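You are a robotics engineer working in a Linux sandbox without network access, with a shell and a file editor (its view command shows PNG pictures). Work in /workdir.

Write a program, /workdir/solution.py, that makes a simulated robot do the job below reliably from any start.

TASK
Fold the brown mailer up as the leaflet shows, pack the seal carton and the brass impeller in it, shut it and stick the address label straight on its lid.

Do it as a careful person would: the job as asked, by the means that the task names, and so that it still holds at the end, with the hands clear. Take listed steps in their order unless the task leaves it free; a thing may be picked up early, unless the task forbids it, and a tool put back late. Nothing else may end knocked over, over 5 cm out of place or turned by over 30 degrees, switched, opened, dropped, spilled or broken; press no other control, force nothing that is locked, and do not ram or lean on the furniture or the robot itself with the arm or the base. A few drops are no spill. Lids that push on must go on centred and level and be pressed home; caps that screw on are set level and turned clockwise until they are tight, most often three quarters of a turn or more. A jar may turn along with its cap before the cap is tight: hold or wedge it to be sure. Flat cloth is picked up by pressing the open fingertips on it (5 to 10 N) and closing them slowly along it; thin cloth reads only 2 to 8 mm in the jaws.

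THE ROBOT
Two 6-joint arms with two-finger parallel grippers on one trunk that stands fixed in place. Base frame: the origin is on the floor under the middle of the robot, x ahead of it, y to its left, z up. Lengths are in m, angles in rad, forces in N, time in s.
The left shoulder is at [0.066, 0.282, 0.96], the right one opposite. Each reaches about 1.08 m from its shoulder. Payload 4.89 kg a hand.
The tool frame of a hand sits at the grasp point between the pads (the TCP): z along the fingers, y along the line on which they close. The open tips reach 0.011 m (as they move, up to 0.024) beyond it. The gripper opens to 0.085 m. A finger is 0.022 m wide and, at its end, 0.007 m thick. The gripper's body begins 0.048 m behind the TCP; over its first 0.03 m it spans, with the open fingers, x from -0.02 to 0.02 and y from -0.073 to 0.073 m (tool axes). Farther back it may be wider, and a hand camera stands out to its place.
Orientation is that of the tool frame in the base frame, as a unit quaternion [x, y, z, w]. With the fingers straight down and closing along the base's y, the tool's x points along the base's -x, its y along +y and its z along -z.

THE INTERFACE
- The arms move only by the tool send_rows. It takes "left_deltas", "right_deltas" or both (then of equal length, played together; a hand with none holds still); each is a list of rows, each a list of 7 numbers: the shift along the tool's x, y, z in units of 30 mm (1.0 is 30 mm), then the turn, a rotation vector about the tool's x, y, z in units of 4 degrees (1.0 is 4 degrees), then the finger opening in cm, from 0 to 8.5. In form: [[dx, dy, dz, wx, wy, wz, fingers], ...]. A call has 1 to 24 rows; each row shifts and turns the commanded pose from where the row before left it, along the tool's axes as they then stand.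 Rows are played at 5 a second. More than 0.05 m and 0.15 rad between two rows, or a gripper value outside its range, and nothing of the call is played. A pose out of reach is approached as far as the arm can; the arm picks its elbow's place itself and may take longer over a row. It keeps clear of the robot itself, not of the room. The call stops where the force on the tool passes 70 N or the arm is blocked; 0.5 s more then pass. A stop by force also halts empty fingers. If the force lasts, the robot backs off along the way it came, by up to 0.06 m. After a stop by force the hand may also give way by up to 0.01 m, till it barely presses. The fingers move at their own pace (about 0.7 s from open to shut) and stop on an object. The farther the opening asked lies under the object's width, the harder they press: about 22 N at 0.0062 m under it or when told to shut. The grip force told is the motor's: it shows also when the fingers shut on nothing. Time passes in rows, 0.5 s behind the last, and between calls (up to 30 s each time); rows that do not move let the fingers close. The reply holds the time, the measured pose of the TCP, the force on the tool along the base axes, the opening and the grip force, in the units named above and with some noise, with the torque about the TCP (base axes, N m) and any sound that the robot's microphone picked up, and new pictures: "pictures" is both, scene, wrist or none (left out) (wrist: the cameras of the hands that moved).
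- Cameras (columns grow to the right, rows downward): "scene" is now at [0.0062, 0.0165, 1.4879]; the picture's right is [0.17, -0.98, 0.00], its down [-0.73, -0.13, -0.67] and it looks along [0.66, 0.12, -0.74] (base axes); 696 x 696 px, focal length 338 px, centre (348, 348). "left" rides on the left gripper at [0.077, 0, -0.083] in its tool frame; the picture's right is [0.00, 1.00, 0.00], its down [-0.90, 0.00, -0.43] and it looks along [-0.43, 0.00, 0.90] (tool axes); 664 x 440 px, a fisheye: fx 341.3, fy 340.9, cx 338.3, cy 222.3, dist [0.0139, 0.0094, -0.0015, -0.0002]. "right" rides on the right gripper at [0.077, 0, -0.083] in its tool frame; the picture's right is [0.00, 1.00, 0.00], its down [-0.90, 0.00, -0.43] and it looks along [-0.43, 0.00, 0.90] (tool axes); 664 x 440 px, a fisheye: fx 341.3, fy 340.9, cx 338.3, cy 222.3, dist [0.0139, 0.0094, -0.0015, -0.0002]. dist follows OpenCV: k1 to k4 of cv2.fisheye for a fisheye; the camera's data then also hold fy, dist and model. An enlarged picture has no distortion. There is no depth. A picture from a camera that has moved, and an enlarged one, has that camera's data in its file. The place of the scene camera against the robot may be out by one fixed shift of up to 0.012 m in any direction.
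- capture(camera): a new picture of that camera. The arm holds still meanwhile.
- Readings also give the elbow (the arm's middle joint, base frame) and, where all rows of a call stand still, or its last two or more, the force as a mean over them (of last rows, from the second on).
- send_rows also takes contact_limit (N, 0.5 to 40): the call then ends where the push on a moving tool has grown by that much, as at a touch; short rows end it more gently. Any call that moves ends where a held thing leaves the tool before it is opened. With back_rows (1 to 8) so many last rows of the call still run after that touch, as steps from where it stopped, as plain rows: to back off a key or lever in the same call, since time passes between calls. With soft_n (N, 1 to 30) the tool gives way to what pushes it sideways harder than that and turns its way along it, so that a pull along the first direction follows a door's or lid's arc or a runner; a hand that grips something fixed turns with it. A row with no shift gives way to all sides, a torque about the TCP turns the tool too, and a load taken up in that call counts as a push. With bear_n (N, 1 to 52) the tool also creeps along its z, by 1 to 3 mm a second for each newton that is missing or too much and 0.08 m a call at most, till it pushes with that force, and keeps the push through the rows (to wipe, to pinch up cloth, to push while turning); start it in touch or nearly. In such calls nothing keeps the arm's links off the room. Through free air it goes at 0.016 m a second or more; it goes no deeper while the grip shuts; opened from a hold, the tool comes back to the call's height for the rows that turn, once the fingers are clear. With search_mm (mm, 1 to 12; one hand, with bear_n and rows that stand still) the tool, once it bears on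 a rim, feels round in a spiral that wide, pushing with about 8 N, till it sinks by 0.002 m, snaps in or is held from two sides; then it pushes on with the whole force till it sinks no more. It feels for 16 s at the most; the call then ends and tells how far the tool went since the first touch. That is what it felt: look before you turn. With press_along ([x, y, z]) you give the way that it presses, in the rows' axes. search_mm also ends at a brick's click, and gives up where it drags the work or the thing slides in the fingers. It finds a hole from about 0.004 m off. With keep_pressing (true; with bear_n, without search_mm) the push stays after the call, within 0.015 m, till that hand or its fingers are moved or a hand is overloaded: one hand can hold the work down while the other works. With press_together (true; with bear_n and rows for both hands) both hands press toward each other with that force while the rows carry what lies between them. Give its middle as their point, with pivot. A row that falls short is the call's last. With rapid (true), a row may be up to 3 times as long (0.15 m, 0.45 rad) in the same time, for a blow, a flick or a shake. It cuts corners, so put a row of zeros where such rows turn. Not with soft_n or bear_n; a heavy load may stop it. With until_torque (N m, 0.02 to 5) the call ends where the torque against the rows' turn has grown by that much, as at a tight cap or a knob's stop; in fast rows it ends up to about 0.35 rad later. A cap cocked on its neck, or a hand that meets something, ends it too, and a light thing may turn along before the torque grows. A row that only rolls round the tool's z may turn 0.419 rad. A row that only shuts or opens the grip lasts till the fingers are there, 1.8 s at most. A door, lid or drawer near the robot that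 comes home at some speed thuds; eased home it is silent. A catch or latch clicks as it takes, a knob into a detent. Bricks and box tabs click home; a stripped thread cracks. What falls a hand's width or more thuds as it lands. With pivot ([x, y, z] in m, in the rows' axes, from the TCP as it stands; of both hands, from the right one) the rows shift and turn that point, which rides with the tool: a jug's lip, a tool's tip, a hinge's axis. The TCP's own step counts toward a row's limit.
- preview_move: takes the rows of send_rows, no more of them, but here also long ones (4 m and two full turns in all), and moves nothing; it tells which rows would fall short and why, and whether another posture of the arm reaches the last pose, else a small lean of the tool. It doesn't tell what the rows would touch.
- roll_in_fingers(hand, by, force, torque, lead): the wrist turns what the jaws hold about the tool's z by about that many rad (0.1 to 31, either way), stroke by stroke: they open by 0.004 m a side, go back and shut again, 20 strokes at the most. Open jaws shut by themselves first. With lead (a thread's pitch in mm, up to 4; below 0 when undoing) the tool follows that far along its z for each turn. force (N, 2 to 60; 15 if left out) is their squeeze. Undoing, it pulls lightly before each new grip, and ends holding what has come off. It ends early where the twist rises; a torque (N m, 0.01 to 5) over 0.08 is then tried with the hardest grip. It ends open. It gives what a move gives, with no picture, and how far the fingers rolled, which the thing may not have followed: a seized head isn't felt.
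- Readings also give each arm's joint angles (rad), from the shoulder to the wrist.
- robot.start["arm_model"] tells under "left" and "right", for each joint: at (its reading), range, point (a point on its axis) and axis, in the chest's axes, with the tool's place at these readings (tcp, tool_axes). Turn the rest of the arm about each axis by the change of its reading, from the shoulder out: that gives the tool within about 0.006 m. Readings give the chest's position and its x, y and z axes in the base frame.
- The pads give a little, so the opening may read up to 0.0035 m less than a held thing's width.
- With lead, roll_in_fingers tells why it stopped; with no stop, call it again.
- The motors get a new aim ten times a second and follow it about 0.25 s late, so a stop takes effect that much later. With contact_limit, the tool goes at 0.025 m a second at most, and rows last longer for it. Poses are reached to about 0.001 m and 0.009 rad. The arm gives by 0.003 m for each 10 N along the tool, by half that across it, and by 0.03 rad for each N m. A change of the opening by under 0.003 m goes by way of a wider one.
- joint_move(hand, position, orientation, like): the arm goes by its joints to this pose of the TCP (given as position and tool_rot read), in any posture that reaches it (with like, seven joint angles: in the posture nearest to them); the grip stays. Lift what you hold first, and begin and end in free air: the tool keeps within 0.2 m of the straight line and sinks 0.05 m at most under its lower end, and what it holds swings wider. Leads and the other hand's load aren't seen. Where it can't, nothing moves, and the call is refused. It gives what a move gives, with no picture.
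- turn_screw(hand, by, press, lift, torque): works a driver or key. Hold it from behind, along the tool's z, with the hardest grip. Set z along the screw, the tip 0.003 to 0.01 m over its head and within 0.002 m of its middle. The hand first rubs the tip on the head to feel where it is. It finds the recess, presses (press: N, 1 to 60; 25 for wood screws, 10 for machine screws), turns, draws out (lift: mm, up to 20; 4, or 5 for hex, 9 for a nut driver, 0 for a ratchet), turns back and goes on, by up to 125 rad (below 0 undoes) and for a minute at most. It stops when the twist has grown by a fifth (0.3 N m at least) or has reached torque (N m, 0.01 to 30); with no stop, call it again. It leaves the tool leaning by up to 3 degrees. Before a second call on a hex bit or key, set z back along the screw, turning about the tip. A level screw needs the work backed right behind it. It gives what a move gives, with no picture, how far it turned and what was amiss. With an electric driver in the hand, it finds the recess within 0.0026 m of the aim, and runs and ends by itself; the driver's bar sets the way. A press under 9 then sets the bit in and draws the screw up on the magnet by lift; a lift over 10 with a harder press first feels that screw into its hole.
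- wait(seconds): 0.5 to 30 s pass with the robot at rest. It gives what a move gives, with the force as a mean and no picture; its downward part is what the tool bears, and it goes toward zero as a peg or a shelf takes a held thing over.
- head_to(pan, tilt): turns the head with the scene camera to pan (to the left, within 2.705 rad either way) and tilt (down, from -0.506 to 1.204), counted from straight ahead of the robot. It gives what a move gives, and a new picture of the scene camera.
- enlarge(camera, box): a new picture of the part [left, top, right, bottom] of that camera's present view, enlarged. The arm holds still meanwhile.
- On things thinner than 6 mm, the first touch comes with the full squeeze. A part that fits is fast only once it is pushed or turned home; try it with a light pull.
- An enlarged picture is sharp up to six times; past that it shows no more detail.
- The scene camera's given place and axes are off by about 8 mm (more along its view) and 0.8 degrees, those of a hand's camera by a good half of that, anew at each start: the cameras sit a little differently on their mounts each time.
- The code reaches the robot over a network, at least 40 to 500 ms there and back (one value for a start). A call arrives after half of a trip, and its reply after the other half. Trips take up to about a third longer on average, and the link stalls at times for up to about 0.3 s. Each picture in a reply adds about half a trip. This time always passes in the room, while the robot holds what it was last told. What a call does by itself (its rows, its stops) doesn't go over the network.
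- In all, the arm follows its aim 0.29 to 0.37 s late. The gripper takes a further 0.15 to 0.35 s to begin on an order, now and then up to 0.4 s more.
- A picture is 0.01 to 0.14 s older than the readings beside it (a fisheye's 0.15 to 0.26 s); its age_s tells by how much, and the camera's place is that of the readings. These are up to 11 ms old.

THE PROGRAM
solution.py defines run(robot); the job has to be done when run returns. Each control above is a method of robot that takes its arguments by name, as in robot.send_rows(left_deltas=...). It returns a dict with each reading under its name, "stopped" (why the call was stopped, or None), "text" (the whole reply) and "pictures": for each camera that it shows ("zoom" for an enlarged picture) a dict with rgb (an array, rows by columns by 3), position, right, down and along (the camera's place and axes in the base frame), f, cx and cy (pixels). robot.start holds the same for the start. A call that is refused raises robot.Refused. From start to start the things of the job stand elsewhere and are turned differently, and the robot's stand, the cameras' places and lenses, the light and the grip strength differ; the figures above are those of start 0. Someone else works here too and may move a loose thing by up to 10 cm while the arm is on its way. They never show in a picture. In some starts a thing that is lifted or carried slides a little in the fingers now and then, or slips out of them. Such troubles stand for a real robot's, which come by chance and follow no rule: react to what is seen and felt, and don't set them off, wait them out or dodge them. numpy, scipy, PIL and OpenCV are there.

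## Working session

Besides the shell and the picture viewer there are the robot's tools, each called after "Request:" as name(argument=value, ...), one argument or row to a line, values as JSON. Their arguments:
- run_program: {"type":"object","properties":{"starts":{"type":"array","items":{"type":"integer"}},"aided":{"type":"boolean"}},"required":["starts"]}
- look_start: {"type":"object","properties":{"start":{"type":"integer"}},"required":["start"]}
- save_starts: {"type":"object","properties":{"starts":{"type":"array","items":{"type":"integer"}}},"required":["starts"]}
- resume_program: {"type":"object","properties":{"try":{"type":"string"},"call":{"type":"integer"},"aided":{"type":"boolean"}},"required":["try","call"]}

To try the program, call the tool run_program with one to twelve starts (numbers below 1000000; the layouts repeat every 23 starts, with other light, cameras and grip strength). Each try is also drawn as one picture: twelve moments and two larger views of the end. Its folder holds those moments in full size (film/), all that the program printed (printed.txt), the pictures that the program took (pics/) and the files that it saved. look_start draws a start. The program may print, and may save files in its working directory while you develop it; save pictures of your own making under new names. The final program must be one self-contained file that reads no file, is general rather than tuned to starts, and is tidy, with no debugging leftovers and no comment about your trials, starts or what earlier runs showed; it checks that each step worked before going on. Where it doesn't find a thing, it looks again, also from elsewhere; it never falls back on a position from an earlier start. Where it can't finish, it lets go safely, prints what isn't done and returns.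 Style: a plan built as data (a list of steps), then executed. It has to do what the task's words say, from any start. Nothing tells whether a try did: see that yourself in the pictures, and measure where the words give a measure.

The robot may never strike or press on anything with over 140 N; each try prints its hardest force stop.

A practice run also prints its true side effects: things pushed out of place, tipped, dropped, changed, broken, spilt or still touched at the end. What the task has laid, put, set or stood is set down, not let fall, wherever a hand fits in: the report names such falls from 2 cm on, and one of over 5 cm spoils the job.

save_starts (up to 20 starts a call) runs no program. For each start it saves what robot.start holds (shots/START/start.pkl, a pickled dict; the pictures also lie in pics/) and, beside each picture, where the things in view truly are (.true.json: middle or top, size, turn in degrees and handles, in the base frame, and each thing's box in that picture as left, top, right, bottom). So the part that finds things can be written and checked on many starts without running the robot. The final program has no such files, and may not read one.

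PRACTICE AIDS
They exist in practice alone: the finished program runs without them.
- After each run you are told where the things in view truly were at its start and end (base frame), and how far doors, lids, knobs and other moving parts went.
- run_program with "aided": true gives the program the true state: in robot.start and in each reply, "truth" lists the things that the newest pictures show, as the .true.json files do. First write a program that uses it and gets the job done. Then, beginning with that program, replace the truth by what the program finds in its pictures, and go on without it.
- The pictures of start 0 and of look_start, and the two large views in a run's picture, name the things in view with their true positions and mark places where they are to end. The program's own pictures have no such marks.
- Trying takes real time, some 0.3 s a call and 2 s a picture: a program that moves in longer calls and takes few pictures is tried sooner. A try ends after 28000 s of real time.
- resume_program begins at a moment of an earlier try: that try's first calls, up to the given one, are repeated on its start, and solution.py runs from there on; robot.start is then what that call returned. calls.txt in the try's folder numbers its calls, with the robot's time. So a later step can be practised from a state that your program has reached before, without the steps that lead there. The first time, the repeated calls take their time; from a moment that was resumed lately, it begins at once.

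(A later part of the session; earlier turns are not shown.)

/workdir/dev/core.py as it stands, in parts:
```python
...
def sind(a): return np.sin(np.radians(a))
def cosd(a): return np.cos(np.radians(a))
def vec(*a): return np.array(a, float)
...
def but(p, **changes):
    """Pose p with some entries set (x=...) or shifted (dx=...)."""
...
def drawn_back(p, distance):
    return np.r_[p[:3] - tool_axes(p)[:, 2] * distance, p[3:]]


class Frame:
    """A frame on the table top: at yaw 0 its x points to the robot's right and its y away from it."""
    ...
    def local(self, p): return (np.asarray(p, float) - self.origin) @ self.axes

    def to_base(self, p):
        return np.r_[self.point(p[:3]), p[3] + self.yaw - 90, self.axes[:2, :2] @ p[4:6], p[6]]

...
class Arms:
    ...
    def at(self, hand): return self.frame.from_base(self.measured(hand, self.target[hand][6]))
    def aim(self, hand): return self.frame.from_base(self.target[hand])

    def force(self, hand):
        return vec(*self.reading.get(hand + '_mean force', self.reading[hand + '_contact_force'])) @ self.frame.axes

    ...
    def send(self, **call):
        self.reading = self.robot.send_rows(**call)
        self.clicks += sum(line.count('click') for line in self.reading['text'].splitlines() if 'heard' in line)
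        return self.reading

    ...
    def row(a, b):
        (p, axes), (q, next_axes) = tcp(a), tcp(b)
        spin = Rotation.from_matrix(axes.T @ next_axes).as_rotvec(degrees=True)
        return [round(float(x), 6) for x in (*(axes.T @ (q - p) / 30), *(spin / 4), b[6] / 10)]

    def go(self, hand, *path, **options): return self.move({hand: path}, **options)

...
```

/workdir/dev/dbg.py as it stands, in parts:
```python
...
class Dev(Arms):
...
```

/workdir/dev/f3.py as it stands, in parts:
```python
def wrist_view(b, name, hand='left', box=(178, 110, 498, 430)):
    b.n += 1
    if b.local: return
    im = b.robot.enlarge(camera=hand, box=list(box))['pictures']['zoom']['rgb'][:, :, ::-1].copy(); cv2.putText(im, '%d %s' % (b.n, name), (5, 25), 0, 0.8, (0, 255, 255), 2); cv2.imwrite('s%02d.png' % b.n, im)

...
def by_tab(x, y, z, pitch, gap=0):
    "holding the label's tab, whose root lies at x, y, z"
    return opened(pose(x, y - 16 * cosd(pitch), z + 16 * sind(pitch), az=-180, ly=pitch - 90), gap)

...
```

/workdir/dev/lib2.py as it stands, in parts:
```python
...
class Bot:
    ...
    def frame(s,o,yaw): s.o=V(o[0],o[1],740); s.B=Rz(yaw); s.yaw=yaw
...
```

Request:
run_program(
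  starts=[0,9,12,7],
  aided=true,
)

```text
start 0: the program ran to its end; ended at 59 s after 21 calls; force stops 0; side effects: ml label is still touched; picture: runs/037_start0/film.png
truly, at the start (base frame, m): brown mailer middle [0.724, 0.101, 0.741], turned -103.0 degrees; seal carton middle [0.834, -0.19, 0.749], turned -50.0 degrees; brown mailer inside top [0.728, 0.1, 0.743], turned -103.0 degrees; brass impeller middle [0.728, -0.191, 0.749], turned 21.0 degrees; address label middle [0.857, 0.378, 0.815], turned -76.0 degrees; brown mailer left front ear middle [0.666, 0.233, 0.741], turned to -0.0 degrees (shut 90.0, open 0.0); brown mailer left inner wall middle [0.769, 0.29, 0.741], turned to 0.0 degrees (shut 90.0, open 0.0); brown mailer left wall top middle [0.761, 0.257, 0.741], turned to 0.0 degrees (shut 90.0, open 0.0); brown mailer left outer wall middle [0.753, 0.223, 0.741], turned to -0.0 degrees (shut 90.0, open 0.0); brown mailer front wall middle [0.639, 0.122, 0.741], turned to 0.0 degrees (shut 90.0, open 0.0); label feeder middle [0.891, 0.387, 0.777], turned -76.0 degrees; brown mailer left back ear middle [0.835, 0.193, 0.741], turned to 0.0 degrees (shut 90.0, open 0.0); brown mailer right inner wall middle [0.679, -0.088, 0.741], turned to 0.0 degrees (shut 90.0, open 0.0); brown mailer right wall top middle [0.687, -0.054, 0.741], turned to 0.0 degrees (shut 90.0, open 0.0); brown mailer right front ear middle [0.613, 0.009, 0.741], turned to -0.0 degrees (shut 90.0, open 0.0); brown mailer right outer wall middle [0.695, -0.02, 0.741], turned to -0.0 degrees (shut 90.0, open 0.0)
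truly, at the end (base frame, m): brown mailer middle [0.724, 0.101, 0.741], turned -103.0 degrees; seal carton middle [0.834, -0.19, 0.749], turned -50.0 degrees; brown mailer inside top [0.728, 0.1, 0.743], turned -103.0 degrees; brass impeller middle [0.728, -0.191, 0.749], turned 21.0 degrees; address label middle [0.879, 0.387, 0.847], turned -76.0 degrees; label feeder middle [0.891, 0.387, 0.777], turned -76.0 degrees; brown mailer left inner wall middle [0.769, 0.29, 0.741], turned to 0.0 degrees (shut 90.0, open 0.0); brown mailer left wall top middle [0.761, 0.257, 0.741], turned to 0.0 degrees (shut 90.0, open 0.0); brown mailer left back ear middle [0.835, 0.193, 0.741], turned to 0.0 degrees (shut 90.0, open 0.0); brown mailer left outer wall middle [0.753, 0.223, 0.741], turned to -0.0 degrees (shut 90.0, open 0.0); brown mailer left lid wing middle [0.919, 0.163, 0.741], turned to 0.0 degrees (shut 90.0, open 0.0); brown mailer left front ear middle [0.666, 0.233, 0.741], turned to -0.0 degrees (shut 90.0, open 0.0); brown mailer back wall middle [0.81, 0.081, 0.741], turned to -0.0 degrees (shut 90.0, open 0.0); brown mailer lid middle [0.894, 0.061, 0.741], turned to -0.0 degrees (shut 90.0, open 0.0); brown mailer front wall middle [0.639, 0.122, 0.741], turned to 0.0 degrees (shut 90.0, open 0.0); brown mailer right inner wall middle [0.679, -0.088, 0.741], turned to 0.0 degrees (shut 90.0, open 0.0)
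truly, parts that move: brown mailer left front ear turns from 90 (shut) to 0 (open) degrees: -0 at the start, -0 to -0 on the way, -0 at the end; brown mailer left inner wall turns from 90 (shut) to 0 (open) degrees: 0 at the start, 0 to 0 on the way, 0 at the end; brown mailer left wall top turns from 90 (shut) to 0 (open) degrees: 0 at the start, 0 to 0 on the way, 0 at the end; brown mailer left outer wall turns from 90 (shut) to 0 (open) degrees: -0 at the start, -0 to -0 on the way, -0 at the end; brown mailer front wall turns from 90 (shut) to 0 (open) degrees: 0 at the start, 0 to 0 on the way, 0 at the end; brown mailer left back ear turns from 90 (shut) to 0 (open) degrees: 0 at the start, 0 to 0 on the way, 0 at the end; brown mailer right inner wall turns from 90 (shut) to 0 (open) degrees: 0 at the start, 0 to 0 on the way, 0 at the end; brown mailer right wall top turns from 90 (shut) to 0 (open) degrees: 0 at the start, 0 to 0 on the way, 0 at the end
mode dwell
shut t9 [  0.3 -29.1  83.7] F [ 0.1 -0.1 -0.1] M [-0.1 -0.2 -1.5] g0.5 a[ 0.  0. 83.]/0 l[-1. 35. 37.]/0
90 t12 [  0.1 -16.5  90.4] F [ 3.1  2.  -2.1] M [ 0.8 -1.  -0.2] g0.5 a[ 0.  0. 91.]/0 l[-1. 35. 37.]/0
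lift t14 [  0.3 -16.1  90.5] F [ 3.2 -1.3 -8.4] M [-0.3 -0.8 -0.3] g0.5 a[ 0.  0. 91.]/0 l[-1. 35. 37.]/0
wait t21 [ -0.7 -14.   95.5] F [ 3.4 -1.4 -6.3] M [-0.2  0.4 -0.1] g0.5 a[-2.  1. 93.]/7 l[-1. 35. 37.]/0
wait t29 [ -0.6 -13.9  95.5] F [ 0.   0.1 -0. ] M [ 0.   0.2 -0.1] g0.5 a[-2.  1. 93.]/7 l[-1. 35. 37.]/0
wait t36 [ -0.6 -13.9  95.5] F [-0.1  0.   0.1] M [ 0.   0.1 -0.1] g0.5 a[-2.  1. 93.]/7 l[-1. 35. 37.]/0
tip 6 t38 [ -1.2  -8.2 100.5] F [ 0.   0.1 -0.1] M [0.1 0.2 0. ] g0.5 a[-2.  8. 95.]/15 l[-1. 35. 37.]/0
tip 12 t43 [ -0.7  -4.5 106.6] F [ 0.1 -0.1  0.2] M [0.1 0.2 0.1] g0.5 a[-2. 11. 99.]/21 l[-1. 35. 37.]/0
tip 18 t47 [ -0.4   0.4 112.3] F [ 0.1 -0.1 -0.1] M [-0.1 -0.2  0. ] g0.5 a[ -2.  16. 101.]/26 l[-1. 35. 37.]/0
tip 24 t52 [ -1.    4.2 118.5] F [-0.1  0.2  0.1] M [0.1 0.3 0.2] g0.5 a[ -2.  19. 105.]/32 l[-1. 35. 37.]/0
tip 30 t57 [ -1.6   9.  123.8] F [0.  0.1 0.4] M [-0.   0.2  0.3] g0.5 a[ -3.  24. 107.]/37 l[-1. 35. 37.]/0

start 9: the program ran to its end; ended at 29 s after 17 calls; force stops 0; side effects: ml label is still touched; picture: runs/037_start9/film.png
truly, at the start (base frame, m): brown mailer middle [0.729, 0.074, 0.741], turned -101.0 degrees; seal carton middle [0.762, -0.312, 0.749], turned -167.0 degrees; brown mailer inside top [0.733, 0.073, 0.743], turned -101.0 degrees; brass impeller middle [0.876, -0.177, 0.749], turned 13.0 degrees; address label middle [0.858, 0.358, 0.815], turned -105.0 degrees; brown mailer left front ear middle [0.667, 0.204, 0.741], turned to -0.0 degrees (shut 90.0, open 0.0); brown mailer left inner wall middle [0.768, 0.265, 0.741], turned to 0.0 degrees (shut 90.0, open 0.0); brown mailer left wall top middle [0.761, 0.231, 0.741], turned to 0.0 degrees (shut 90.0, open 0.0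); brown mailer left outer wall middle [0.754, 0.197, 0.741], turned to -0.0 degrees (shut 90.0, open 0.0); brown mailer right inner wall middle [0.691, -0.116, 0.741], turned to 0.0 degrees (shut 90.0, open 0.0); brown mailer right wall top middle [0.698, -0.082, 0.741], turned to 0.0 degrees (shut 90.0, open 0.0); brown mailer front wall middle [0.643, 0.092, 0.741], turned to 0.0 degrees (shut 90.0, open 0.0); brown mailer right outer wall middle [0.705, -0.048, 0.741], turned to -0.0 degrees (shut 90.0, open 0.0); label feeder middle [0.892, 0.349, 0.777], turned -105.0 degrees; brown mailer left back ear middle [0.837, 0.17, 0.741], turned to 0.0 degrees (shut 90.0, open 0.0); brown mailer right back ear middle [0.791, -0.056, 0.741], turned to 0.0 degrees (shut 90.0, open 0.0)
truly, at the end (base frame, m): brown mailer middle [0.729, 0.074, 0.741], turned -101.0 degrees; seal carton middle [0.762, -0.312, 0.749], turned -167.0 degrees; brown mailer inside top [0.733, 0.073, 0.743], turned -101.0 degrees; brass impeller middle [0.876, -0.177, 0.749], turned 13.0 degrees; address label middle [0.876, 0.353, 0.844], turned -106.0 degrees; label feeder middle [0.891, 0.348, 0.777], turned -105.0 degrees; brown mailer left inner wall middle [0.768, 0.265, 0.741], turned to 0.0 degrees (shut 90.0, open 0.0); brown mailer left wall top middle [0.761, 0.231, 0.741], turned to 0.0 degrees (shut 90.0, open 0.0); brown mailer left back ear middle [0.837, 0.17, 0.741], turned to 0.0 degrees (shut 90.0, open 0.0); brown mailer left outer wall middle [0.754, 0.197, 0.741], turned to -0.0 degrees (shut 90.0, open 0.0); brown mailer left lid wing middle [0.922, 0.143, 0.741], turned to 0.0 degrees (shut 90.0, open 0.0); brown mailer left front ear middle [0.667, 0.204, 0.741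], turned to -0.0 degrees (shut 90.0, open 0.0); brown mailer back wall middle [0.816, 0.057, 0.741], turned to -0.0 degrees (shut 90.0, open 0.0); brown mailer right inner wall middle [0.691, -0.116, 0.741], turned to 0.0 degrees (shut 90.0, open 0.0); brown mailer lid middle [0.9, 0.04, 0.741], turned to -0.0 degrees (shut 90.0, open 0.0); brown mailer right wall top middle [0.698, -0.082, 0.741], turned to 0.0 degrees (shut 90.0, open 0.0)
truly, parts that move: brown mailer left front ear turns from 90 (shut) to 0 (open) degrees: -0 at the start, -0 to -0 on the way, -0 at the end; brown mailer left inner wall turns from 90 (shut) to 0 (open) degrees: 0 at the start, 0 to 0 on the way, 0 at the end; brown mailer left wall top turns from 90 (shut) to 0 (open) degrees: 0 at the start, 0 to 0 on the way, 0 at the end; brown mailer left outer wall turns from 90 (shut) to 0 (open) degrees: -0 at the start, -0 to -0 on the way, -0 at the end; brown mailer right inner wall turns from 90 (shut) to 0 (open) degrees: 0 at the start, 0 to 0 on the way, 0 at the end; brown mailer right wall top turns from 90 (shut) to 0 (open) degrees: 0 at the start, 0 to 0 on the way, 0 at the end; brown mailer front wall turns from 90 (shut) to 0 (open) degrees: 0 at the start, 0 to 0 on the way, 0 at the end; brown mailer right outer wall turns from 90 (shut) to 0 (open) degrees: -0 at the start, -0 to -0 on the way, -0 at the end
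mode corner
shut t9 [ 33.9 -28.9  83.2] F [-0.1  0.3  0.6] M [ 0.8 -0.2 -0.6] g0.3 a[-1.  2. 83.]/0 l[-0. 35. 37.]/0
up 3 t11 [ 33.9 -28.6  84.4] F [-0.6  0.6 -6.1] M [-1.8 -1.   1.3] g0.8 a[-1.  2. 84.]/0 l[-0. 35. 37.]/0
up 6 t12 [ 33.9 -28.3  85.5] F [ -1.3   2.6 -12.5] M [-3.7 -1.9  0.1] g1.4 a[-1.  3. 85.]/0 l[-0. 35. 38.]/0
up 10 t14 [ 34.  -27.3  89.2] F [ -2.3   5.1 -14.5] M [-3.6 -2.   0.5] g1.6 a[-0.  4. 87.]/2 l[ 1. 35. 39.]/2
back t16 [ 34.1 -30.6  84.7] F [-1.5 -5.8 -4.1] M [-2.7 -0.5  1. ] g0.9 a[-0.  1. 84.]/0 l[ 0. 34. 37.]/0
90 t19 [ 34.7 -16.4  91.1] F [-0.4 -4.5 -4.5] M [-1.8 -0.6  1.7] g0.9 a[ 0.  3. 91.]/0 l[ 1. 34. 37.]/0
up 3 t21 [ 34.7 -15.7  92.7] F [-0.  -5.1 -7.3] M [-1.7 -1.2  2. ] g0.9 a[-0.  4. 92.]/1 l[ 1. 35. 38.]/1
up 6 t23 [ 34.3 -12.3  98.4] F [ 0.1 -0.2  0. ] M [0.2 0.1 0. ] g0.4 a[-0.  8. 95.]/13 l[ 1. 34. 37.]/0
up 10 t25 [ 34.4  -9.3 102. ] F [-0.1  0.   0.3] M [-0.4 -0.   0. ] g0.4 a[ 0. 11. 97.]/18 l[ 1. 34. 37.]/0
up 16 t27 [ 34.7  -5.9 108.1] F [-0.2 -0.2  0. ] M [ 0.   0.2 -0.2] g0.4 a[  0.  15. 100.]/23 l[ 1. 34. 37.]/0
up 24 t29 [ 34.7  -1.4 116.5] F [ 0.   0.1 -0.2] M [ 0.  -0.4 -0.2] g0.4 a[  0.  19. 104.]/30 l[ 1. 34. 37.]/0

start 12: the program ran to its end; ended at 29 s after 15 calls; force stops 0; side effects: ml label is still touched; picture: runs/037_start12/film.png
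truly, at the start (base frame, m): brown mailer middle [0.741, -0.012, 0.741], turned -84.0 degrees; seal carton middle [0.832, -0.349, 0.749], turned -5.0 degrees; brown mailer inside top [0.745, -0.012, 0.743], turned -84.0 degrees; brass impeller middle [0.912, -0.222, 0.749], turned 125.0 degrees; address label middle [0.89, 0.386, 0.815], turned -94.0 degrees; brown mailer left inner wall middle [0.722, 0.181, 0.741], turned to 0.0 degrees (shut 90.0, open 0.0); brown mailer left front ear middle [0.643, 0.094, 0.741], turned to -0.0 degrees (shut 90.0, open 0.0); brown mailer left wall top middle [0.725, 0.147, 0.741], turned to 0.0 degrees (shut 90.0, open 0.0); brown mailer left outer wall middle [0.729, 0.112, 0.741], turned to -0.0 degrees (shut 90.0, open 0.0); brown mailer right inner wall middle [0.76, -0.206, 0.741], turned to 0.0 degrees (shut 90.0, open 0.0); brown mailer right front ear middle [0.666, -0.135, 0.741], turned to -0.0 degrees (shut 90.0, open 0.0); brown mailer right wall top middle [0.756, -0.172, 0.741], turned to 0.0 degrees (shut 90.0, open 0.0); brown mailer right outer wall middle [0.753, -0.137, 0.741], turned to -0.0 degrees (shut 90.0, open 0.0); brown mailer left back ear middle [0.816, 0.11, 0.741], turned to 0.0 degrees (shut 90.0, open 0.0); brown mailer front wall middle [0.654, -0.021, 0.741], turned to -0.0 degrees (shut 90.0, open 0.0); brown mailer right back ear middle [0.838, -0.119, 0.741], turned to 0.0 degrees (shut 90.0, open 0.0)
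truly, at the end (base frame, m): brown mailer middle [0.741, -0.012, 0.741], turned -84.0 degrees; seal carton middle [0.832, -0.349, 0.749], turned -5.0 degrees; brown mailer inside top [0.745, -0.012, 0.743], turned -84.0 degrees; brass impeller middle [0.912, -0.222, 0.749], turned 125.0 degrees; address label middle [0.868, 0.388, 0.824], turned -93.0 degrees; label feeder middle [0.904, 0.386, 0.777], turned -93.0 degrees; brown mailer left inner wall middle [0.722, 0.181, 0.741], turned to 0.0 degrees (shut 90.0, open 0.0); brown mailer left wall top middle [0.725, 0.147, 0.741], turned to 0.0 degrees (shut 90.0, open 0.0); brown mailer left back ear middle [0.816, 0.11, 0.741], turned to 0.0 degrees (shut 90.0, open 0.0); brown mailer left outer wall middle [0.729, 0.112, 0.741], turned to -0.0 degrees (shut 90.0, open 0.0); brown mailer left lid wing middle [0.905, 0.109, 0.741], turned to 0.0 degrees (shut 90.0, open 0.0); brown mailer right inner wall middle [0.76, -0.206, 0.741], turned to 0.0 degrees (shut 90.0, open 0.0); brown mailer left front ear middle [0.643, 0.094, 0.741], turned to -0.0 degrees (shut 90.0, open 0.0); brown mailer right front ear middle [0.666, -0.135, 0.741], turned to -0.0 degrees (shut 90.0, open 0.0); brown mailer right wall top middle [0.756, -0.172, 0.741], turned to 0.0 degrees (shut 90.0, open 0.0); brown mailer right outer wall middle [0.753, -0.137, 0.741], turned to -0.0 degrees (shut 90.0, open 0.0)
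truly, parts that move: brown mailer left inner wall turns from 90 (shut) to 0 (open) degrees: 0 at the start, 0 to 0 on the way, 0 at the end; brown mailer left front ear turns from 90 (shut) to 0 (open) degrees: -0 at the start, -0 to -0 on the way, -0 at the end; brown mailer left wall top turns from 90 (shut) to 0 (open) degrees: 0 at the start, 0 to 0 on the way, 0 at the end; brown mailer left outer wall turns from 90 (shut) to 0 (open) degrees: -0 at the start, -0 to -0 on the way, -0 at the end; brown mailer right inner wall turns from 90 (shut) to 0 (open) degrees: 0 at the start, 0 to 0 on the way, 0 at the end; brown mailer right front ear turns from 90 (shut) to 0 (open) degrees: -0 at the start, -0 to -0 on the way, -0 at the end; brown mailer right wall top turns from 90 (shut) to 0 (open) degrees: 0 at the start, 0 to 0 on the way, 0 at the end; brown mailer right outer wall turns from 90 (shut) to 0 (open) degrees: -0 at the start, -0 to -0 on the way, -0 at the end
mode draw
shut t10 [ -0.5 -29.2  84. ] F [0.1 0.5 1. ] M [ 0.6 -0.7  1.3] g0.5 a[ 0.  0. 83.]/0 l[ 0. 36. 37.]/0
out 2 t13 [ -0.7 -29.4  83.8] F [-0.4  6.2  0.5] M [ 1.2 -0.6  0.7] g0.5 a[ 0.  0. 83.]/0 l[ 0. 36. 37.]/0
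out 4 t14 [ -0.9 -29.6  83.6] F [-1.3 11.9  0.1] M [ 2.6 -1.2  0.3] g0.8 a[ 0.  0. 83.]/0 l[ 0. 36. 37.]/0
out 6 t16 [ -0.6 -30.8  83.5] F [-1.7 15.5 -0. ] M [ 2.7 -0.6  0.3] g0.8 a[ 0.  0. 83.]/0 l[-1. 36. 37.]/0
out 10 t18 [ -0.4 -35.5  83. ] F [-1.1 15.  -0. ] M [ 2.9 -0.8  0.4] g1.1 a[ 0. -3. 81.]/2 l[-0. 34. 40.]/2
out 16 t20 [  0.1 -41.9  84.3] F [-0.1 11.8  0.3] M [ 2.5 -1.4  0.1] g0.8 a[  1. -10.  83.]/0 l[ 0. 26. 37.]/0
out 26 t23 [  0.2 -50.9  84.3] F [ 0.7 12.9  0. ] M [ 2.7 -1.5  0.2] g1.0 a[  0. -18.  82.]/0 l[-0. 17. 37.]/0
up 3 t25 [  0.4 -51.4  85. ] F [ 1.  11.7 -1.9] M [ 1.9 -1.4  0.7] g0.8 a[  0. -19.  83.]/0 l[-0. 17. 37.]/0
up 6 t27 [  0.3 -52.7  85.7] F [ 0.4  9.7 -5.3] M [ 0.3 -1.3  0.4] g0.7 a[  0. -20.  83.]/0 l[-0. 15. 37.]/0
up 10 t29 [ -0.1 -53.9  87. ] F [  0.4   6.8 -10.6] M [-1.9 -1.1  0.4] g0.8 a[ -0. -22.  84.]/0 l[-1. 14. 37.]/0

start 7: the program ran to its end; ended at 41 s after 18 calls; force stops 0; side effects: ml label is still touched; picture: runs/037_start7/film.png
truly, at the start (base frame, m): brown mailer middle [0.718, 0.066, 0.741], turned -94.0 degrees; seal carton middle [0.766, -0.3, 0.749], turned 39.0 degrees; brown mailer inside top [0.722, 0.066, 0.743], turned -94.0 degrees; brass impeller middle [0.911, -0.233, 0.749], turned 105.0 degrees; address label middle [0.809, 0.376, 0.815], turned -110.0 degrees; brown mailer left front ear middle [0.639, 0.187, 0.741], turned to -0.0 degrees (shut 90.0, open 0.0); brown mailer front wall middle [0.63, 0.072, 0.741], turned to 0.0 degrees (shut 90.0, open 0.0); scrap tray middle [0.73, -0.52, 0.755], turned -90.0 degrees; brown mailer right inner wall middle [0.704, -0.128, 0.741], turned to 0.0 degrees (shut 90.0, open 0.0); brown mailer left outer wall middle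 [0.726, 0.191, 0.741], turned to -0.0 degrees (shut 90.0, open 0.0); brown mailer left wall top middle [0.728, 0.226, 0.741], turned to 0.0 degrees (shut 90.0, open 0.0); brown mailer left inner wall middle [0.731, 0.26, 0.741], turned to 0.0 degrees (shut 90.0, open 0.0); brown mailer right wall top middle [0.707, -0.093, 0.741], turned to 0.0 degrees (shut 90.0, open 0.0); brown mailer right outer wall middle [0.709, -0.059, 0.741], turned to -0.0 degrees (shut 90.0, open 0.0); brown mailer right front ear middle [0.623, -0.043, 0.741], turned to -0.0 degrees (shut 90.0, open 0.0); brown mailer right back ear middle [0.796, -0.054, 0.741], turned to 0.0 degrees (shut 90.0, open 0.0)
truly, at the end (base frame, m): brown mailer middle [0.718, 0.066, 0.741], turned -94.0 degrees; seal carton middle [0.766, -0.3, 0.749], turned 39.0 degrees; brown mailer inside top [0.722, 0.066, 0.743], turned -94.0 degrees; brass impeller middle [0.911, -0.233, 0.749], turned 105.0 degrees; address label middle [0.805, 0.377, 0.832], turned -110.0 degrees; label feeder middle [0.837, 0.365, 0.78], turned -110.0 degrees; brown mailer left inner wall middle [0.731, 0.26, 0.741], turned to 0.0 degrees (shut 90.0, open 0.0); brown mailer left wall top middle [0.728, 0.226, 0.741], turned to 0.0 degrees (shut 90.0, open 0.0); brown mailer left outer wall middle [0.726, 0.191, 0.741], turned to -0.0 degrees (shut 90.0, open 0.0); brown mailer left back ear middle [0.812, 0.175, 0.741], turned to 0.0 degrees (shut 90.0, open 0.0); brown mailer left front ear middle [0.639, 0.187, 0.741], turned to -0.0 degrees (shut 90.0, open 0.0); brown mailer left lid wing middle [0.899, 0.159, 0.741], turned to 0.0 degrees (shut 90.0, open 0.0); scrap tray middle [0.73, -0.52, 0.755], turned -90.0 degrees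; brown mailer right inner wall middle [0.704, -0.128, 0.741], turned to 0.0 degrees (shut 90.0, open 0.0); brown mailer right wall top middle [0.707, -0.093, 0.741], turned to 0.0 degrees (shut 90.0, open 0.0); brown mailer back wall middle [0.805, 0.06, 0.741], turned to -0.0 degrees (shut 90.0, open 0.0)
truly, parts that move: brown mailer left front ear turns from 90 (shut) to 0 (open) degrees: -0 at the start, -0 to -0 on the way, -0 at the end; brown mailer front wall turns from 90 (shut) to 0 (open) degrees: 0 at the start, 0 to 0 on the way, 0 at the end; brown mailer right inner wall turns from 90 (shut) to 0 (open) degrees: 0 at the start, 0 to 0 on the way, 0 at the end; brown mailer left outer wall turns from 90 (shut) to 0 (open) degrees: -0 at the start, -0 to -0 on the way, -0 at the end; brown mailer left wall top turns from 90 (shut) to 0 (open) degrees: 0 at the start, 0 to 0 on the way, 0 at the end; brown mailer left inner wall turns from 90 (shut) to 0 (open) degrees: 0 at the start, 0 to 0 on the way, 0 at the end; brown mailer right wall top turns from 90 (shut) to 0 (open) degrees: 0 at the start, 0 to 0 on the way, 0 at the end; brown mailer right outer wall turns from 90 (shut) to 0 (open) degrees: -0 at the start, -0 to -0 on the way, -0 at the end
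mode twist
shut t11 [ -0.1 -29.4  83.9] F [0.  1.  1.2] M [1.1 1.5 2.5] g0.5 a[ 0.  0. 83.]/0 l[-0. 35. 37.]/0
roll 3 t13 [ -0.3 -29.4  83.8] F [-1.6  1.5  1.6] M [ 0.7 -8.9  0.8] g0.9 a[ 0.  0. 83.]/0 l[-0. 35. 37.]/0
roll 6 t16 [ -0.2 -29.6  84. ] F [-3.5  2.3  0.8] M [ 0.7 -7.4  2.9] g1.6 a[ 0.  0. 83.]/0 l[-0. 35. 37.]/0
roll 10 t18 [ -0.6 -29.8  84.1] F [-3.2  2.5  2.2] M [ 1.3 -9.1  1. ] g3.0 a[ 0.  0. 83.]/0 l[-0. 35. 37.]/0
roll -6 t21 [  0.  -29.6  84.2] F [ 2.5  1.  -0.1] M [ 0.1  9.  -0.6] g2.0 a[ 0.  0. 83.]/0 l[-0. 35. 37.]/0
yaw 0 t23 [ -0.1 -29.8  84. ] F [ 0.7 -0.1  0.4] M [ 0.  -0.4 -3.6] g0.5 a[ 0.  0. 83.]/0 l[-0. 35. 37.]/0
yaw 4 t25 [ -0.3 -29.9  84.2] F [-3.3  0.9  0.1] M [ 0.2  4.5 -5.4] g1.0 a[ 0.  0. 83.]/0 l[-0. 35. 37.]/0
yaw 8 t27 [  0.9 -29.8  84. ] F [-5.9 -2.1  1. ] M [-0.5  5.  -6.2] g1.4 a[ 1.  0. 83.]/0 l[ 1. 35. 37.]/0
yaw -6 t30 [  1.5 -29.5  83.7] F [ 4.9 -0.2  2.8] M [ 0.8 -5.2  6.2] g1.3 a[ 1.  0. 83.]/0 l[ 1. 36. 37.]/0
yaw 0 t32 [  1.1 -29.2  83.8] F [-0.7  0.5  2.7] M [ 1.  -3.3 -3.2] g0.6 a[ 1.  0. 83.]/0 l[ 1. 36. 37.]/0
60 t35 [  1.2 -24.1  89.6] F [-1.5 -0.2  4.2] M [ 1.3 -1.5  0.8] g0.6 a[ 1.  0. 89.]/0 l[ 1. 36. 37.]/0
jerk t37 [  1.5 -10.3 114.6] F [ -0.1   4.3 -14.8] M [-2.1 -0.7 -0.9] g0.6 a[  1.  13. 106.]/14 l[ 1. 39. 51.]/14
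back t41 [  0.9 -27.5  94.3] F [  0.8 -12.1  -1.6] M [-4.2 -1.9 -0.9] g0.6 a[ 0. -4. 92.]/2 l[ 1. 30. 40.]/2
```

```bash
cd /workdir/dev; cat > f4.py <<'EOF'

def lab(b): return ' '.join('%s%s/%d' % (t['name'][0], b.frame.local(1000 * np.array(t['centre'])).round(), t['tilt']) for t in b.reading['truth'] if 'label' in t['name'])
def peel_test(b, hand):
    hand = 'left'; t = [t for t in b.robot.start['truth'] if 'address' in t['name']][0]; b.frame = Frame(1000 * t['centre'][0], 1000 * t['centre'][1], t['yaw'] + 90)
    pitch, th, F = {-76: (32, 115, 7.5), -105: (60, 115, 7.5), -94: (85, 115, 4), -110: (85, 140, 7.5)}[int(t['yaw'])]; print('mode', pitch, th, F)
    g = lambda pitch, gap=0, dy=0, dz=0: by_tab(0, -15.8 + dy, 75 + dz, pitch, gap)
    def rep(n): print(n, 't%.0f' % b.reading['time_s'], b.at(hand)[:3], 'F', b.force(hand), lab(b))
    b.go(hand, but(drawn_back(g(32, 46), 70), dz=30), drawn_back(g(32, 46), 40)); b.go(hand, g(32, 46), step=15, still=1)
    b.go(hand, g(32, 10), still=1); b.go(hand, g(32), still=4); b.robot.capture(camera='left'); b.go(hand, g(pitch), still=3); rep('ready')
    want = F * vec(0, cosd(th), -sind(th)); z0 = b.at(hand)[2]
    for i in range(16):
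        d = np.clip((b.force(hand) - want) / 3.2, -2, 2); d[0] = 0; p = b.aim(hand); p[:3] += d
        b.target[hand], a = b.frame.to_base(p), b.target[hand]
        b.send(left_deltas=[b.row(a, b.target[hand])] + [[0] * 7] * 5)
        if i in (2, 6, 12): rep(str(i))
        if b.at(hand)[2] > z0 + 3 and np.linalg.norm(b.force(hand)) < 1.5: rep('free'); break
    else: return
    b.go(hand, g(60, 0, 10, 60), g(35, 0, 0, 90), still=3); rep('level'); wrist_view(b, 'end')
def run(robot):
    b = Dev(robot); peel_test(b, 0)
EOF
cd ..; cat dev/core.py dev/dbg.py dev/f1.py dev/f2.py dev/f3.py dev/f4.py > solution.py
```

```text
(no output)
```

Request:
run_program(
  starts=[0,9,12,7],
  aided=true,
)

```text
start 0: the program ran to its end; ended at 41 s after 22 calls; force stops 0; side effects: ml label is still touched; picture: runs/038_start0/film.png
truly, at the start (base frame, m): brown mailer middle [0.724, 0.101, 0.741], turned -103.0 degrees; seal carton middle [0.834, -0.19, 0.749], turned -50.0 degrees; brown mailer inside top [0.728, 0.1, 0.743], turned -103.0 degrees; brass impeller middle [0.728, -0.191, 0.749], turned 21.0 degrees; address label middle [0.857, 0.378, 0.815], turned -76.0 degrees; brown mailer left front ear middle [0.666, 0.233, 0.741], turned to -0.0 degrees (shut 90.0, open 0.0); brown mailer left inner wall middle [0.769, 0.29, 0.741], turned to 0.0 degrees (shut 90.0, open 0.0); brown mailer left wall top middle [0.761, 0.257, 0.741], turned to 0.0 degrees (shut 90.0, open 0.0); brown mailer left outer wall middle [0.753, 0.223, 0.741], turned to -0.0 degrees (shut 90.0, open 0.0); brown mailer front wall middle [0.639, 0.122, 0.741], turned to 0.0 degrees (shut 90.0, open 0.0); label feeder middle [0.891, 0.387, 0.777], turned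 -76.0 degrees; brown mailer left back ear middle [0.835, 0.193, 0.741], turned to 0.0 degrees (shut 90.0, open 0.0); brown mailer right inner wall middle [0.679, -0.088, 0.741], turned to 0.0 degrees (shut 90.0, open 0.0); brown mailer right wall top middle [0.687, -0.054, 0.741], turned to 0.0 degrees (shut 90.0, open 0.0); brown mailer right front ear middle [0.613, 0.009, 0.741], turned to -0.0 degrees (shut 90.0, open 0.0); brown mailer right outer wall middle [0.695, -0.02, 0.741], turned to -0.0 degrees (shut 90.0, open 0.0)
truly, at the end (base frame, m): brown mailer middle [0.724, 0.101, 0.741], turned -103.0 degrees; seal carton middle [0.834, -0.19, 0.749], turned -50.0 degrees; brown mailer inside top [0.728, 0.1, 0.743], turned -103.0 degrees; brass impeller middle [0.728, -0.191, 0.749], turned 21.0 degrees; address label middle [0.857, 0.378, 0.824], turned -76.0 degrees; label feeder middle [0.892, 0.387, 0.777], turned -76.0 degrees; brown mailer left inner wall middle [0.769, 0.29, 0.741], turned to 0.0 degrees (shut 90.0, open 0.0); brown mailer left wall top middle [0.761, 0.257, 0.741], turned to 0.0 degrees (shut 90.0, open 0.0); brown mailer left outer wall middle [0.753, 0.223, 0.741], turned to -0.0 degrees (shut 90.0, open 0.0); brown mailer left back ear middle [0.835, 0.193, 0.741], turned to 0.0 degrees (shut 90.0, open 0.0); brown mailer left front ear middle [0.666, 0.233, 0.741], turned to -0.0 degrees (shut 90.0, open 0.0); brown mailer left lid wing middle [0.919, 0.163, 0.741], turned to 0.0 degrees (shut 90.0, open 0.0); brown mailer back wall middle [0.81, 0.081, 0.741], turned to -0.0 degrees (shut 90.0, open 0.0); brown mailer front wall middle [0.639, 0.122, 0.741], turned to 0.0 degrees (shut 90.0, open 0.0); brown mailer lid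 middle [0.894, 0.061, 0.741], turned to -0.0 degrees (shut 90.0, open 0.0); brown mailer right inner wall middle [0.679, -0.088, 0.741], turned to 0.0 degrees (shut 90.0, open 0.0)
truly, parts that move: brown mailer left front ear turns from 90 (shut) to 0 (open) degrees: -0 at the start, -0 to -0 on the way, -0 at the end; brown mailer left inner wall turns from 90 (shut) to 0 (open) degrees: 0 at the start, 0 to 0 on the way, 0 at the end; brown mailer left wall top turns from 90 (shut) to 0 (open) degrees: 0 at the start, 0 to 0 on the way, 0 at the end; brown mailer left outer wall turns from 90 (shut) to 0 (open) degrees: -0 at the start, -0 to -0 on the way, -0 at the end; brown mailer front wall turns from 90 (shut) to 0 (open) degrees: 0 at the start, 0 to 0 on the way, 0 at the end; brown mailer left back ear turns from 90 (shut) to 0 (open) degrees: 0 at the start, 0 to 0 on the way, 0 at the end; brown mailer right inner wall turns from 90 (shut) to 0 (open) degrees: 0 at the start, 0 to 0 on the way, 0 at the end; brown mailer right wall top turns from 90 (shut) to 0 (open) degrees: 0 at the start, 0 to 0 on the way, 0 at the end
mode 32 115 7.5
ready t11 [ -0.5 -29.   83.5] F [-1.2 -0.4  0.3] a[ 0.  0. 83.]/0 l[-1. 35. 37.]/0
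2 t16 [ -0.4 -28.7  84.8] F [-0.1 -1.9 -8.6] a[ 0.  0. 84.]/0 l[-1. 35. 37.]/0
6 t24 [ -0.3 -28.5  84.3] F [ 0.5 -2.4 -6.5] a[ 0.  0. 84.]/0 l[-1. 35. 37.]/0
12 t36 [ -0.6 -28.6  84.5] F [ 2.3 -4.2 -6.3] a[ 0.  0. 84.]/0 l[-1. 35. 37.]/0

start 9: the program ran to its end; ended at 44 s after 22 calls; force stops 0; side effects: ml label is still touched; picture: runs/038_start9/film.png
truly, at the start (base frame, m): brown mailer middle [0.729, 0.074, 0.741], turned -101.0 degrees; seal carton middle [0.762, -0.312, 0.749], turned -167.0 degrees; brown mailer inside top [0.733, 0.073, 0.743], turned -101.0 degrees; brass impeller middle [0.876, -0.177, 0.749], turned 13.0 degrees; address label middle [0.858, 0.358, 0.815], turned -105.0 degrees; brown mailer left front ear middle [0.667, 0.204, 0.741], turned to -0.0 degrees (shut 90.0, open 0.0); brown mailer left inner wall middle [0.768, 0.265, 0.741], turned to 0.0 degrees (shut 90.0, open 0.0); brown mailer left wall top middle [0.761, 0.231, 0.741], turned to 0.0 degrees (shut 90.0, open 0.0); brown mailer left outer wall middle [0.754, 0.197, 0.741], turned to -0.0 degrees (shut 90.0, open 0.0); brown mailer right inner wall middle [0.691, -0.116, 0.741], turned to 0.0 degrees (shut 90.0, open 0.0); brown mailer right wall top middle [0.698, -0.082, 0.741], turned to 0.0 degrees (shut 90.0, open 0.0); brown mailer front wall middle [0.643, 0.092, 0.741], turned to 0.0 degrees (shut 90.0, open 0.0); brown mailer right outer wall middle [0.705, -0.048, 0.741], turned to -0.0 degrees (shut 90.0, open 0.0); label feeder middle [0.892, 0.349, 0.777], turned -105.0 degrees; brown mailer left back ear middle [0.837, 0.17, 0.741], turned to 0.0 degrees (shut 90.0, open 0.0); brown mailer right back ear middle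 [0.791, -0.056, 0.741], turned to 0.0 degrees (shut 90.0, open 0.0)
truly, at the end (base frame, m): brown mailer middle [0.729, 0.074, 0.741], turned -101.0 degrees; seal carton middle [0.762, -0.312, 0.749], turned -167.0 degrees; brown mailer inside top [0.733, 0.073, 0.743], turned -101.0 degrees; brass impeller middle [0.876, -0.177, 0.749], turned 13.0 degrees; address label middle [0.858, 0.358, 0.829], turned -105.0 degrees; label feeder middle [0.892, 0.348, 0.777], turned -105.0 degrees; brown mailer left inner wall middle [0.768, 0.265, 0.741], turned to 0.0 degrees (shut 90.0, open 0.0); brown mailer left wall top middle [0.761, 0.231, 0.741], turned to 0.0 degrees (shut 90.0, open 0.0); brown mailer left outer wall middle [0.754, 0.197, 0.741], turned to -0.0 degrees (shut 90.0, open 0.0); brown mailer left back ear middle [0.837, 0.17, 0.741], turned to 0.0 degrees (shut 90.0, open 0.0); brown mailer left front ear middle [0.667, 0.204, 0.741], turned to -0.0 degrees (shut 90.0, open 0.0); brown mailer left lid wing middle [0.922, 0.143, 0.741], turned to 0.0 degrees (shut 90.0, open 0.0); brown mailer right inner wall middle [0.691, -0.116, 0.741], turned to 0.0 degrees (shut 90.0, open 0.0); brown mailer back wall middle [0.816, 0.057, 0.741], turned to -0.0 degrees (shut 90.0, open 0.0); brown mailer right wall top middle [0.698, -0.082, 0.741], turned to 0.0 degrees (shut 90.0, open 0.0); brown mailer front wall middle [0.643, 0.092, 0.741], turned to 0.0 degrees (shut 90.0, open 0.0)
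truly, parts that move: brown mailer left front ear turns from 90 (shut) to 0 (open) degrees: -0 at the start, -0 to -0 on the way, -0 at the end; brown mailer left inner wall turns from 90 (shut) to 0 (open) degrees: 0 at the start, 0 to 0 on the way, 0 at the end; brown mailer left wall top turns from 90 (shut) to 0 (open) degrees: 0 at the start, 0 to 0 on the way, 0 at the end; brown mailer left outer wall turns from 90 (shut) to 0 (open) degrees: -0 at the start, -0 to -0 on the way, -0 at the end; brown mailer right inner wall turns from 90 (shut) to 0 (open) degrees: 0 at the start, 0 to 0 on the way, 0 at the end; brown mailer right wall top turns from 90 (shut) to 0 (open) degrees: 0 at the start, 0 to 0 on the way, 0 at the end; brown mailer front wall turns from 90 (shut) to 0 (open) degrees: 0 at the start, 0 to 0 on the way, 0 at the end; brown mailer right outer wall turns from 90 (shut) to 0 (open) degrees: -0 at the start, -0 to -0 on the way, -0 at the end
mode 60 115 7.5
ready t12 [  0.9 -23.7  88.7] F [-1.7  3.8 -0.5] a[ 0.  0. 89.]/0 l[-0. 35. 37.]/0
2 t18 [  1.3 -23.   89.4] F [-1.5 -4.8 -6.6] a[ 0.  0. 89.]/0 l[-0. 35. 37.]/0
6 t26 [  1.3 -23.4  89.7] F [-1.5 -5.2 -5.4] a[ 0.  0. 89.]/0 l[ 1. 35. 37.]/0
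12 t38 [  1.1 -23.6  90.3] F [ 0.8 -4.  -5.5] a[ 0.  0. 89.]/0 l[ 1. 35. 37.]/0

start 12: the program ran to its end; ended at 34 s after 15 calls; force stops 0; side effects: ml label is still touched; picture: runs/038_start12/film.png
truly, at the start (base frame, m): brown mailer middle [0.741, -0.012, 0.741], turned -84.0 degrees; seal carton middle [0.832, -0.349, 0.749], turned -5.0 degrees; brown mailer inside top [0.745, -0.012, 0.743], turned -84.0 degrees; brass impeller middle [0.912, -0.222, 0.749], turned 125.0 degrees; address label middle [0.89, 0.386, 0.815], turned -94.0 degrees; brown mailer left inner wall middle [0.722, 0.181, 0.741], turned to 0.0 degrees (shut 90.0, open 0.0); brown mailer left front ear middle [0.643, 0.094, 0.741], turned to -0.0 degrees (shut 90.0, open 0.0); brown mailer left wall top middle [0.725, 0.147, 0.741], turned to 0.0 degrees (shut 90.0, open 0.0); brown mailer left outer wall middle [0.729, 0.112, 0.741], turned to -0.0 degrees (shut 90.0, open 0.0); brown mailer right inner wall middle [0.76, -0.206, 0.741], turned to 0.0 degrees (shut 90.0, open 0.0); brown mailer right front ear middle [0.666, -0.135, 0.741], turned to -0.0 degrees (shut 90.0, open 0.0); brown mailer right wall top middle [0.756, -0.172, 0.741], turned to 0.0 degrees (shut 90.0, open 0.0); brown mailer right outer wall middle [0.753, -0.137, 0.741], turned to -0.0 degrees (shut 90.0, open 0.0); brown mailer left back ear middle [0.816, 0.11, 0.741], turned to 0.0 degrees (shut 90.0, open 0.0); brown mailer front wall middle [0.654, -0.021, 0.741], turned to -0.0 degrees (shut 90.0, open 0.0); brown mailer right back ear middle [0.838, -0.119, 0.741], turned to 0.0 degrees (shut 90.0, open 0.0)
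truly, at the end (base frame, m): brown mailer middle [0.741, -0.012, 0.741], turned -84.0 degrees; seal carton middle [0.832, -0.349, 0.749], turned -5.0 degrees; brown mailer inside top [0.745, -0.012, 0.743], turned -84.0 degrees; brass impeller middle [0.912, -0.222, 0.749], turned 125.0 degrees; address label middle [0.881, 0.385, 0.892], turned -94.0 degrees; label feeder middle [0.926, 0.383, 0.777], turned -94.0 degrees; brown mailer left inner wall middle [0.722, 0.181, 0.741], turned to 0.0 degrees (shut 90.0, open 0.0); brown mailer left wall top middle [0.725, 0.147, 0.741], turned to 0.0 degrees (shut 90.0, open 0.0); brown mailer left back ear middle [0.816, 0.11, 0.741], turned to 0.0 degrees (shut 90.0, open 0.0); brown mailer left lid wing middle [0.905, 0.109, 0.741], turned to 0.0 degrees (shut 90.0, open 0.0); brown mailer left outer wall middle [0.729, 0.112, 0.741], turned to -0.0 degrees (shut 90.0, open 0.0); brown mailer right inner wall middle [0.76, -0.206, 0.741], turned to 0.0 degrees (shut 90.0, open 0.0); brown mailer right front ear middle [0.666, -0.135, 0.741], turned to -0.0 degrees (shut 90.0, open 0.0); brown mailer right wall top middle [0.756, -0.172, 0.741], turned to 0.0 degrees (shut 90.0, open 0.0); brown mailer right outer wall middle [0.753, -0.137, 0.741], turned to -0.0 degrees (shut 90.0, open 0.0); brown mailer left front ear middle [0.643, 0.094, 0.741], turned to -0.0 degrees (shut 90.0, open 0.0)
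truly, parts that move: brown mailer left inner wall turns from 90 (shut) to 0 (open) degrees: 0 at the start, 0 to 0 on the way, 0 at the end; brown mailer left front ear turns from 90 (shut) to 0 (open) degrees: -0 at the start, -0 to -0 on the way, -0 at the end; brown mailer left wall top turns from 90 (shut) to 0 (open) degrees: 0 at the start, 0 to 0 on the way, 0 at the end; brown mailer left outer wall turns from 90 (shut) to 0 (open) degrees: -0 at the start, -0 to -0 on the way, -0 at the end; brown mailer right inner wall turns from 90 (shut) to 0 (open) degrees: 0 at the start, 0 to 0 on the way, 0 at the end; brown mailer right front ear turns from 90 (shut) to 0 (open) degrees: -0 at the start, -0 to -0 on the way, -0 at the end; brown mailer right wall top turns from 90 (shut) to 0 (open) degrees: 0 at the start, 0 to 0 on the way, 0 at the end; brown mailer right outer wall turns from 90 (shut) to 0 (open) degrees: -0 at the start, -0 to -0 on the way, -0 at the end
mode 85 115 4
ready t14 [ -0.7 -17.3  90.1] F [-0.9  2.2 -0.5] a[ 0.  0. 91.]/0 l[ 0. 36. 37.]/0
2 t21 [ -1.4 -17.   90.6] F [-3.6 -1.3 -2.2] a[ 0.  0. 91.]/0 l[ 0. 36. 37.]/0
6 t30 [ -0.4 -14.8  93.4] F [-0.1  0.1 -0.1] a[ 2.  2. 93.]/6 l[ 0. 36. 37.]/0
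free t30 [ -0.4 -14.8  93.4] F [-0.1  0.1 -0.1] a[ 2.  2. 93.]/6 l[ 0. 36. 37.]/0
level t33 [ -0.5 -29.2 174.3] F [ 0.1 -0.4  0.6] a[  2.  -9. 152.]/51 l[ 0. 36. 37.]/0

start 7: the program ran to its end; ended at 50 s after 22 calls; force stops 0; side effects: ml label is still touched; picture: runs/038_start7/film.png
truly, at the start (base frame, m): brown mailer middle [0.718, 0.066, 0.741], turned -94.0 degrees; seal carton middle [0.766, -0.3, 0.749], turned 39.0 degrees; brown mailer inside top [0.722, 0.066, 0.743], turned -94.0 degrees; brass impeller middle [0.911, -0.233, 0.749], turned 105.0 degrees; address label middle [0.809, 0.376, 0.815], turned -110.0 degrees; brown mailer left front ear middle [0.639, 0.187, 0.741], turned to -0.0 degrees (shut 90.0, open 0.0); brown mailer front wall middle [0.63, 0.072, 0.741], turned to 0.0 degrees (shut 90.0, open 0.0); scrap tray middle [0.73, -0.52, 0.755], turned -90.0 degrees; brown mailer right inner wall middle [0.704, -0.128, 0.741], turned to 0.0 degrees (shut 90.0, open 0.0); brown mailer left outer wall middle [0.726, 0.191, 0.741], turned to -0.0 degrees (shut 90.0, open 0.0); brown mailer left wall top middle [0.728, 0.226, 0.741], turned to 0.0 degrees (shut 90.0, open 0.0); brown mailer left inner wall middle [0.731, 0.26, 0.741], turned to 0.0 degrees (shut 90.0, open 0.0); brown mailer right wall top middle [0.707, -0.093, 0.741], turned to 0.0 degrees (shut 90.0, open 0.0); brown mailer right outer wall middle [0.709, -0.059, 0.741], turned to -0.0 degrees (shut 90.0, open 0.0); brown mailer right front ear middle [0.623, -0.043, 0.741], turned to -0.0 degrees (shut 90.0, open 0.0); brown mailer right back ear middle [0.796, -0.054, 0.741], turned to 0.0 degrees (shut 90.0, open 0.0)
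truly, at the end (base frame, m): brown mailer middle [0.718, 0.066, 0.741], turned -94.0 degrees; seal carton middle [0.766, -0.3, 0.749], turned 39.0 degrees; brown mailer inside top [0.722, 0.066, 0.743], turned -94.0 degrees; brass impeller middle [0.911, -0.233, 0.749], turned 105.0 degrees; address label middle [0.809, 0.376, 0.831], turned -110.0 degrees; label feeder middle [0.843, 0.364, 0.777], turned -110.0 degrees; brown mailer left inner wall middle [0.731, 0.26, 0.741], turned to 0.0 degrees (shut 90.0, open 0.0); brown mailer left wall top middle [0.728, 0.226, 0.741], turned to 0.0 degrees (shut 90.0, open 0.0); brown mailer left outer wall middle [0.726, 0.191, 0.741], turned to -0.0 degrees (shut 90.0, open 0.0); brown mailer left back ear middle [0.812, 0.175, 0.741], turned to 0.0 degrees (shut 90.0, open 0.0); brown mailer left lid wing middle [0.899, 0.159, 0.741], turned to 0.0 degrees (shut 90.0, open 0.0); brown mailer left front ear middle [0.639, 0.187, 0.741], turned to -0.0 degrees (shut 90.0, open 0.0); scrap tray middle [0.73, -0.52, 0.755], turned -90.0 degrees; brown mailer right inner wall middle [0.704, -0.128, 0.741], turned to 0.0 degrees (shut 90.0, open 0.0); brown mailer back wall middle [0.805, 0.06, 0.741], turned to -0.0 degrees (shut 90.0, open 0.0); brown mailer right wall top middle [0.707, -0.093, 0.741], turned to 0.0 degrees (shut 90.0, open 0.0)
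truly, parts that move: brown mailer left front ear turns from 90 (shut) to 0 (open) degrees: -0 at the start, -0 to -0 on the way, -0 at the end; brown mailer front wall turns from 90 (shut) to 0 (open) degrees: 0 at the start, 0 to 0 on the way, 0 at the end; brown mailer right inner wall turns from 90 (shut) to 0 (open) degrees: 0 at the start, 0 to 0 on the way, 0 at the end; brown mailer left outer wall turns from 90 (shut) to 0 (open) degrees: -0 at the start, -0 to -0 on the way, -0 at the end; brown mailer left wall top turns from 90 (shut) to 0 (open) degrees: 0 at the start, 0 to 0 on the way, 0 at the end; brown mailer left inner wall turns from 90 (shut) to 0 (open) degrees: 0 at the start, 0 to 0 on the way, 0 at the end; brown mailer right wall top turns from 90 (shut) to 0 (open) degrees: 0 at the start, 0 to 0 on the way, 0 at the end; brown mailer right outer wall turns from 90 (shut) to 0 (open) degrees: -0 at the start, -0 to -0 on the way, -0 at the end
mode 85 140 7.5
ready t14 [ -0.4 -17.7  92.4] F [ 0.6 -0.   3.9] a[ 0.  0. 91.]/0 l[-0. 35. 37.]/0
2 t21 [ -0.4 -16.7  92.5] F [-0.3 -5.5 -5. ] a[ 0.  0. 91.]/0 l[-0. 35. 37.]/0
6 t30 [ -0.4 -16.6  92.6] F [-0.3 -6.  -5.1] a[ 0.  0. 91.]/0 l[-0. 36. 37.]/0
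12 t44 [ -0.4 -16.9  93.2] F [-1.4 -3.8 -5.3] a[ 0.  0. 91.]/0 l[-0. 36. 37.]/0
```

```bash
cd /workdir; python3 -c "
import cv2,numpy as np
fs=['038_start12/s01','037_start0/s01','037_start9/s01','037_start9/s02','038_start7/film/'+sorted(__import__('os').listdir('runs/038_start7/film'))[-3][:-4],'036_start12/s02']
ims=[cv2.resize(cv2.imread('runs/%s.png'%f),(500,500),interpolation=cv2.INTER_AREA) for f in fs]
cv2.imwrite('/tmp/a.png',np.vstack([np.hstack(ims[:3]),np.hstack(ims[3:])]))"; ls runs/038_start7/film runs/038_start7/pics
```

```text
runs/038_start7/film:
00_0s.png
01_7s.png
02_7s.png
03_15s.png
04_21s.png
05_28s.png
06_28s.png
07_35s.png
08_41s.png
09_48s.png
10_48s.png
11_50s.png

runs/038_start7/pics:
000_left.json
000_left.png
000_right.json
000_right.png
000_scene.json
000_scene.png
006_left.json
006_left.png
```

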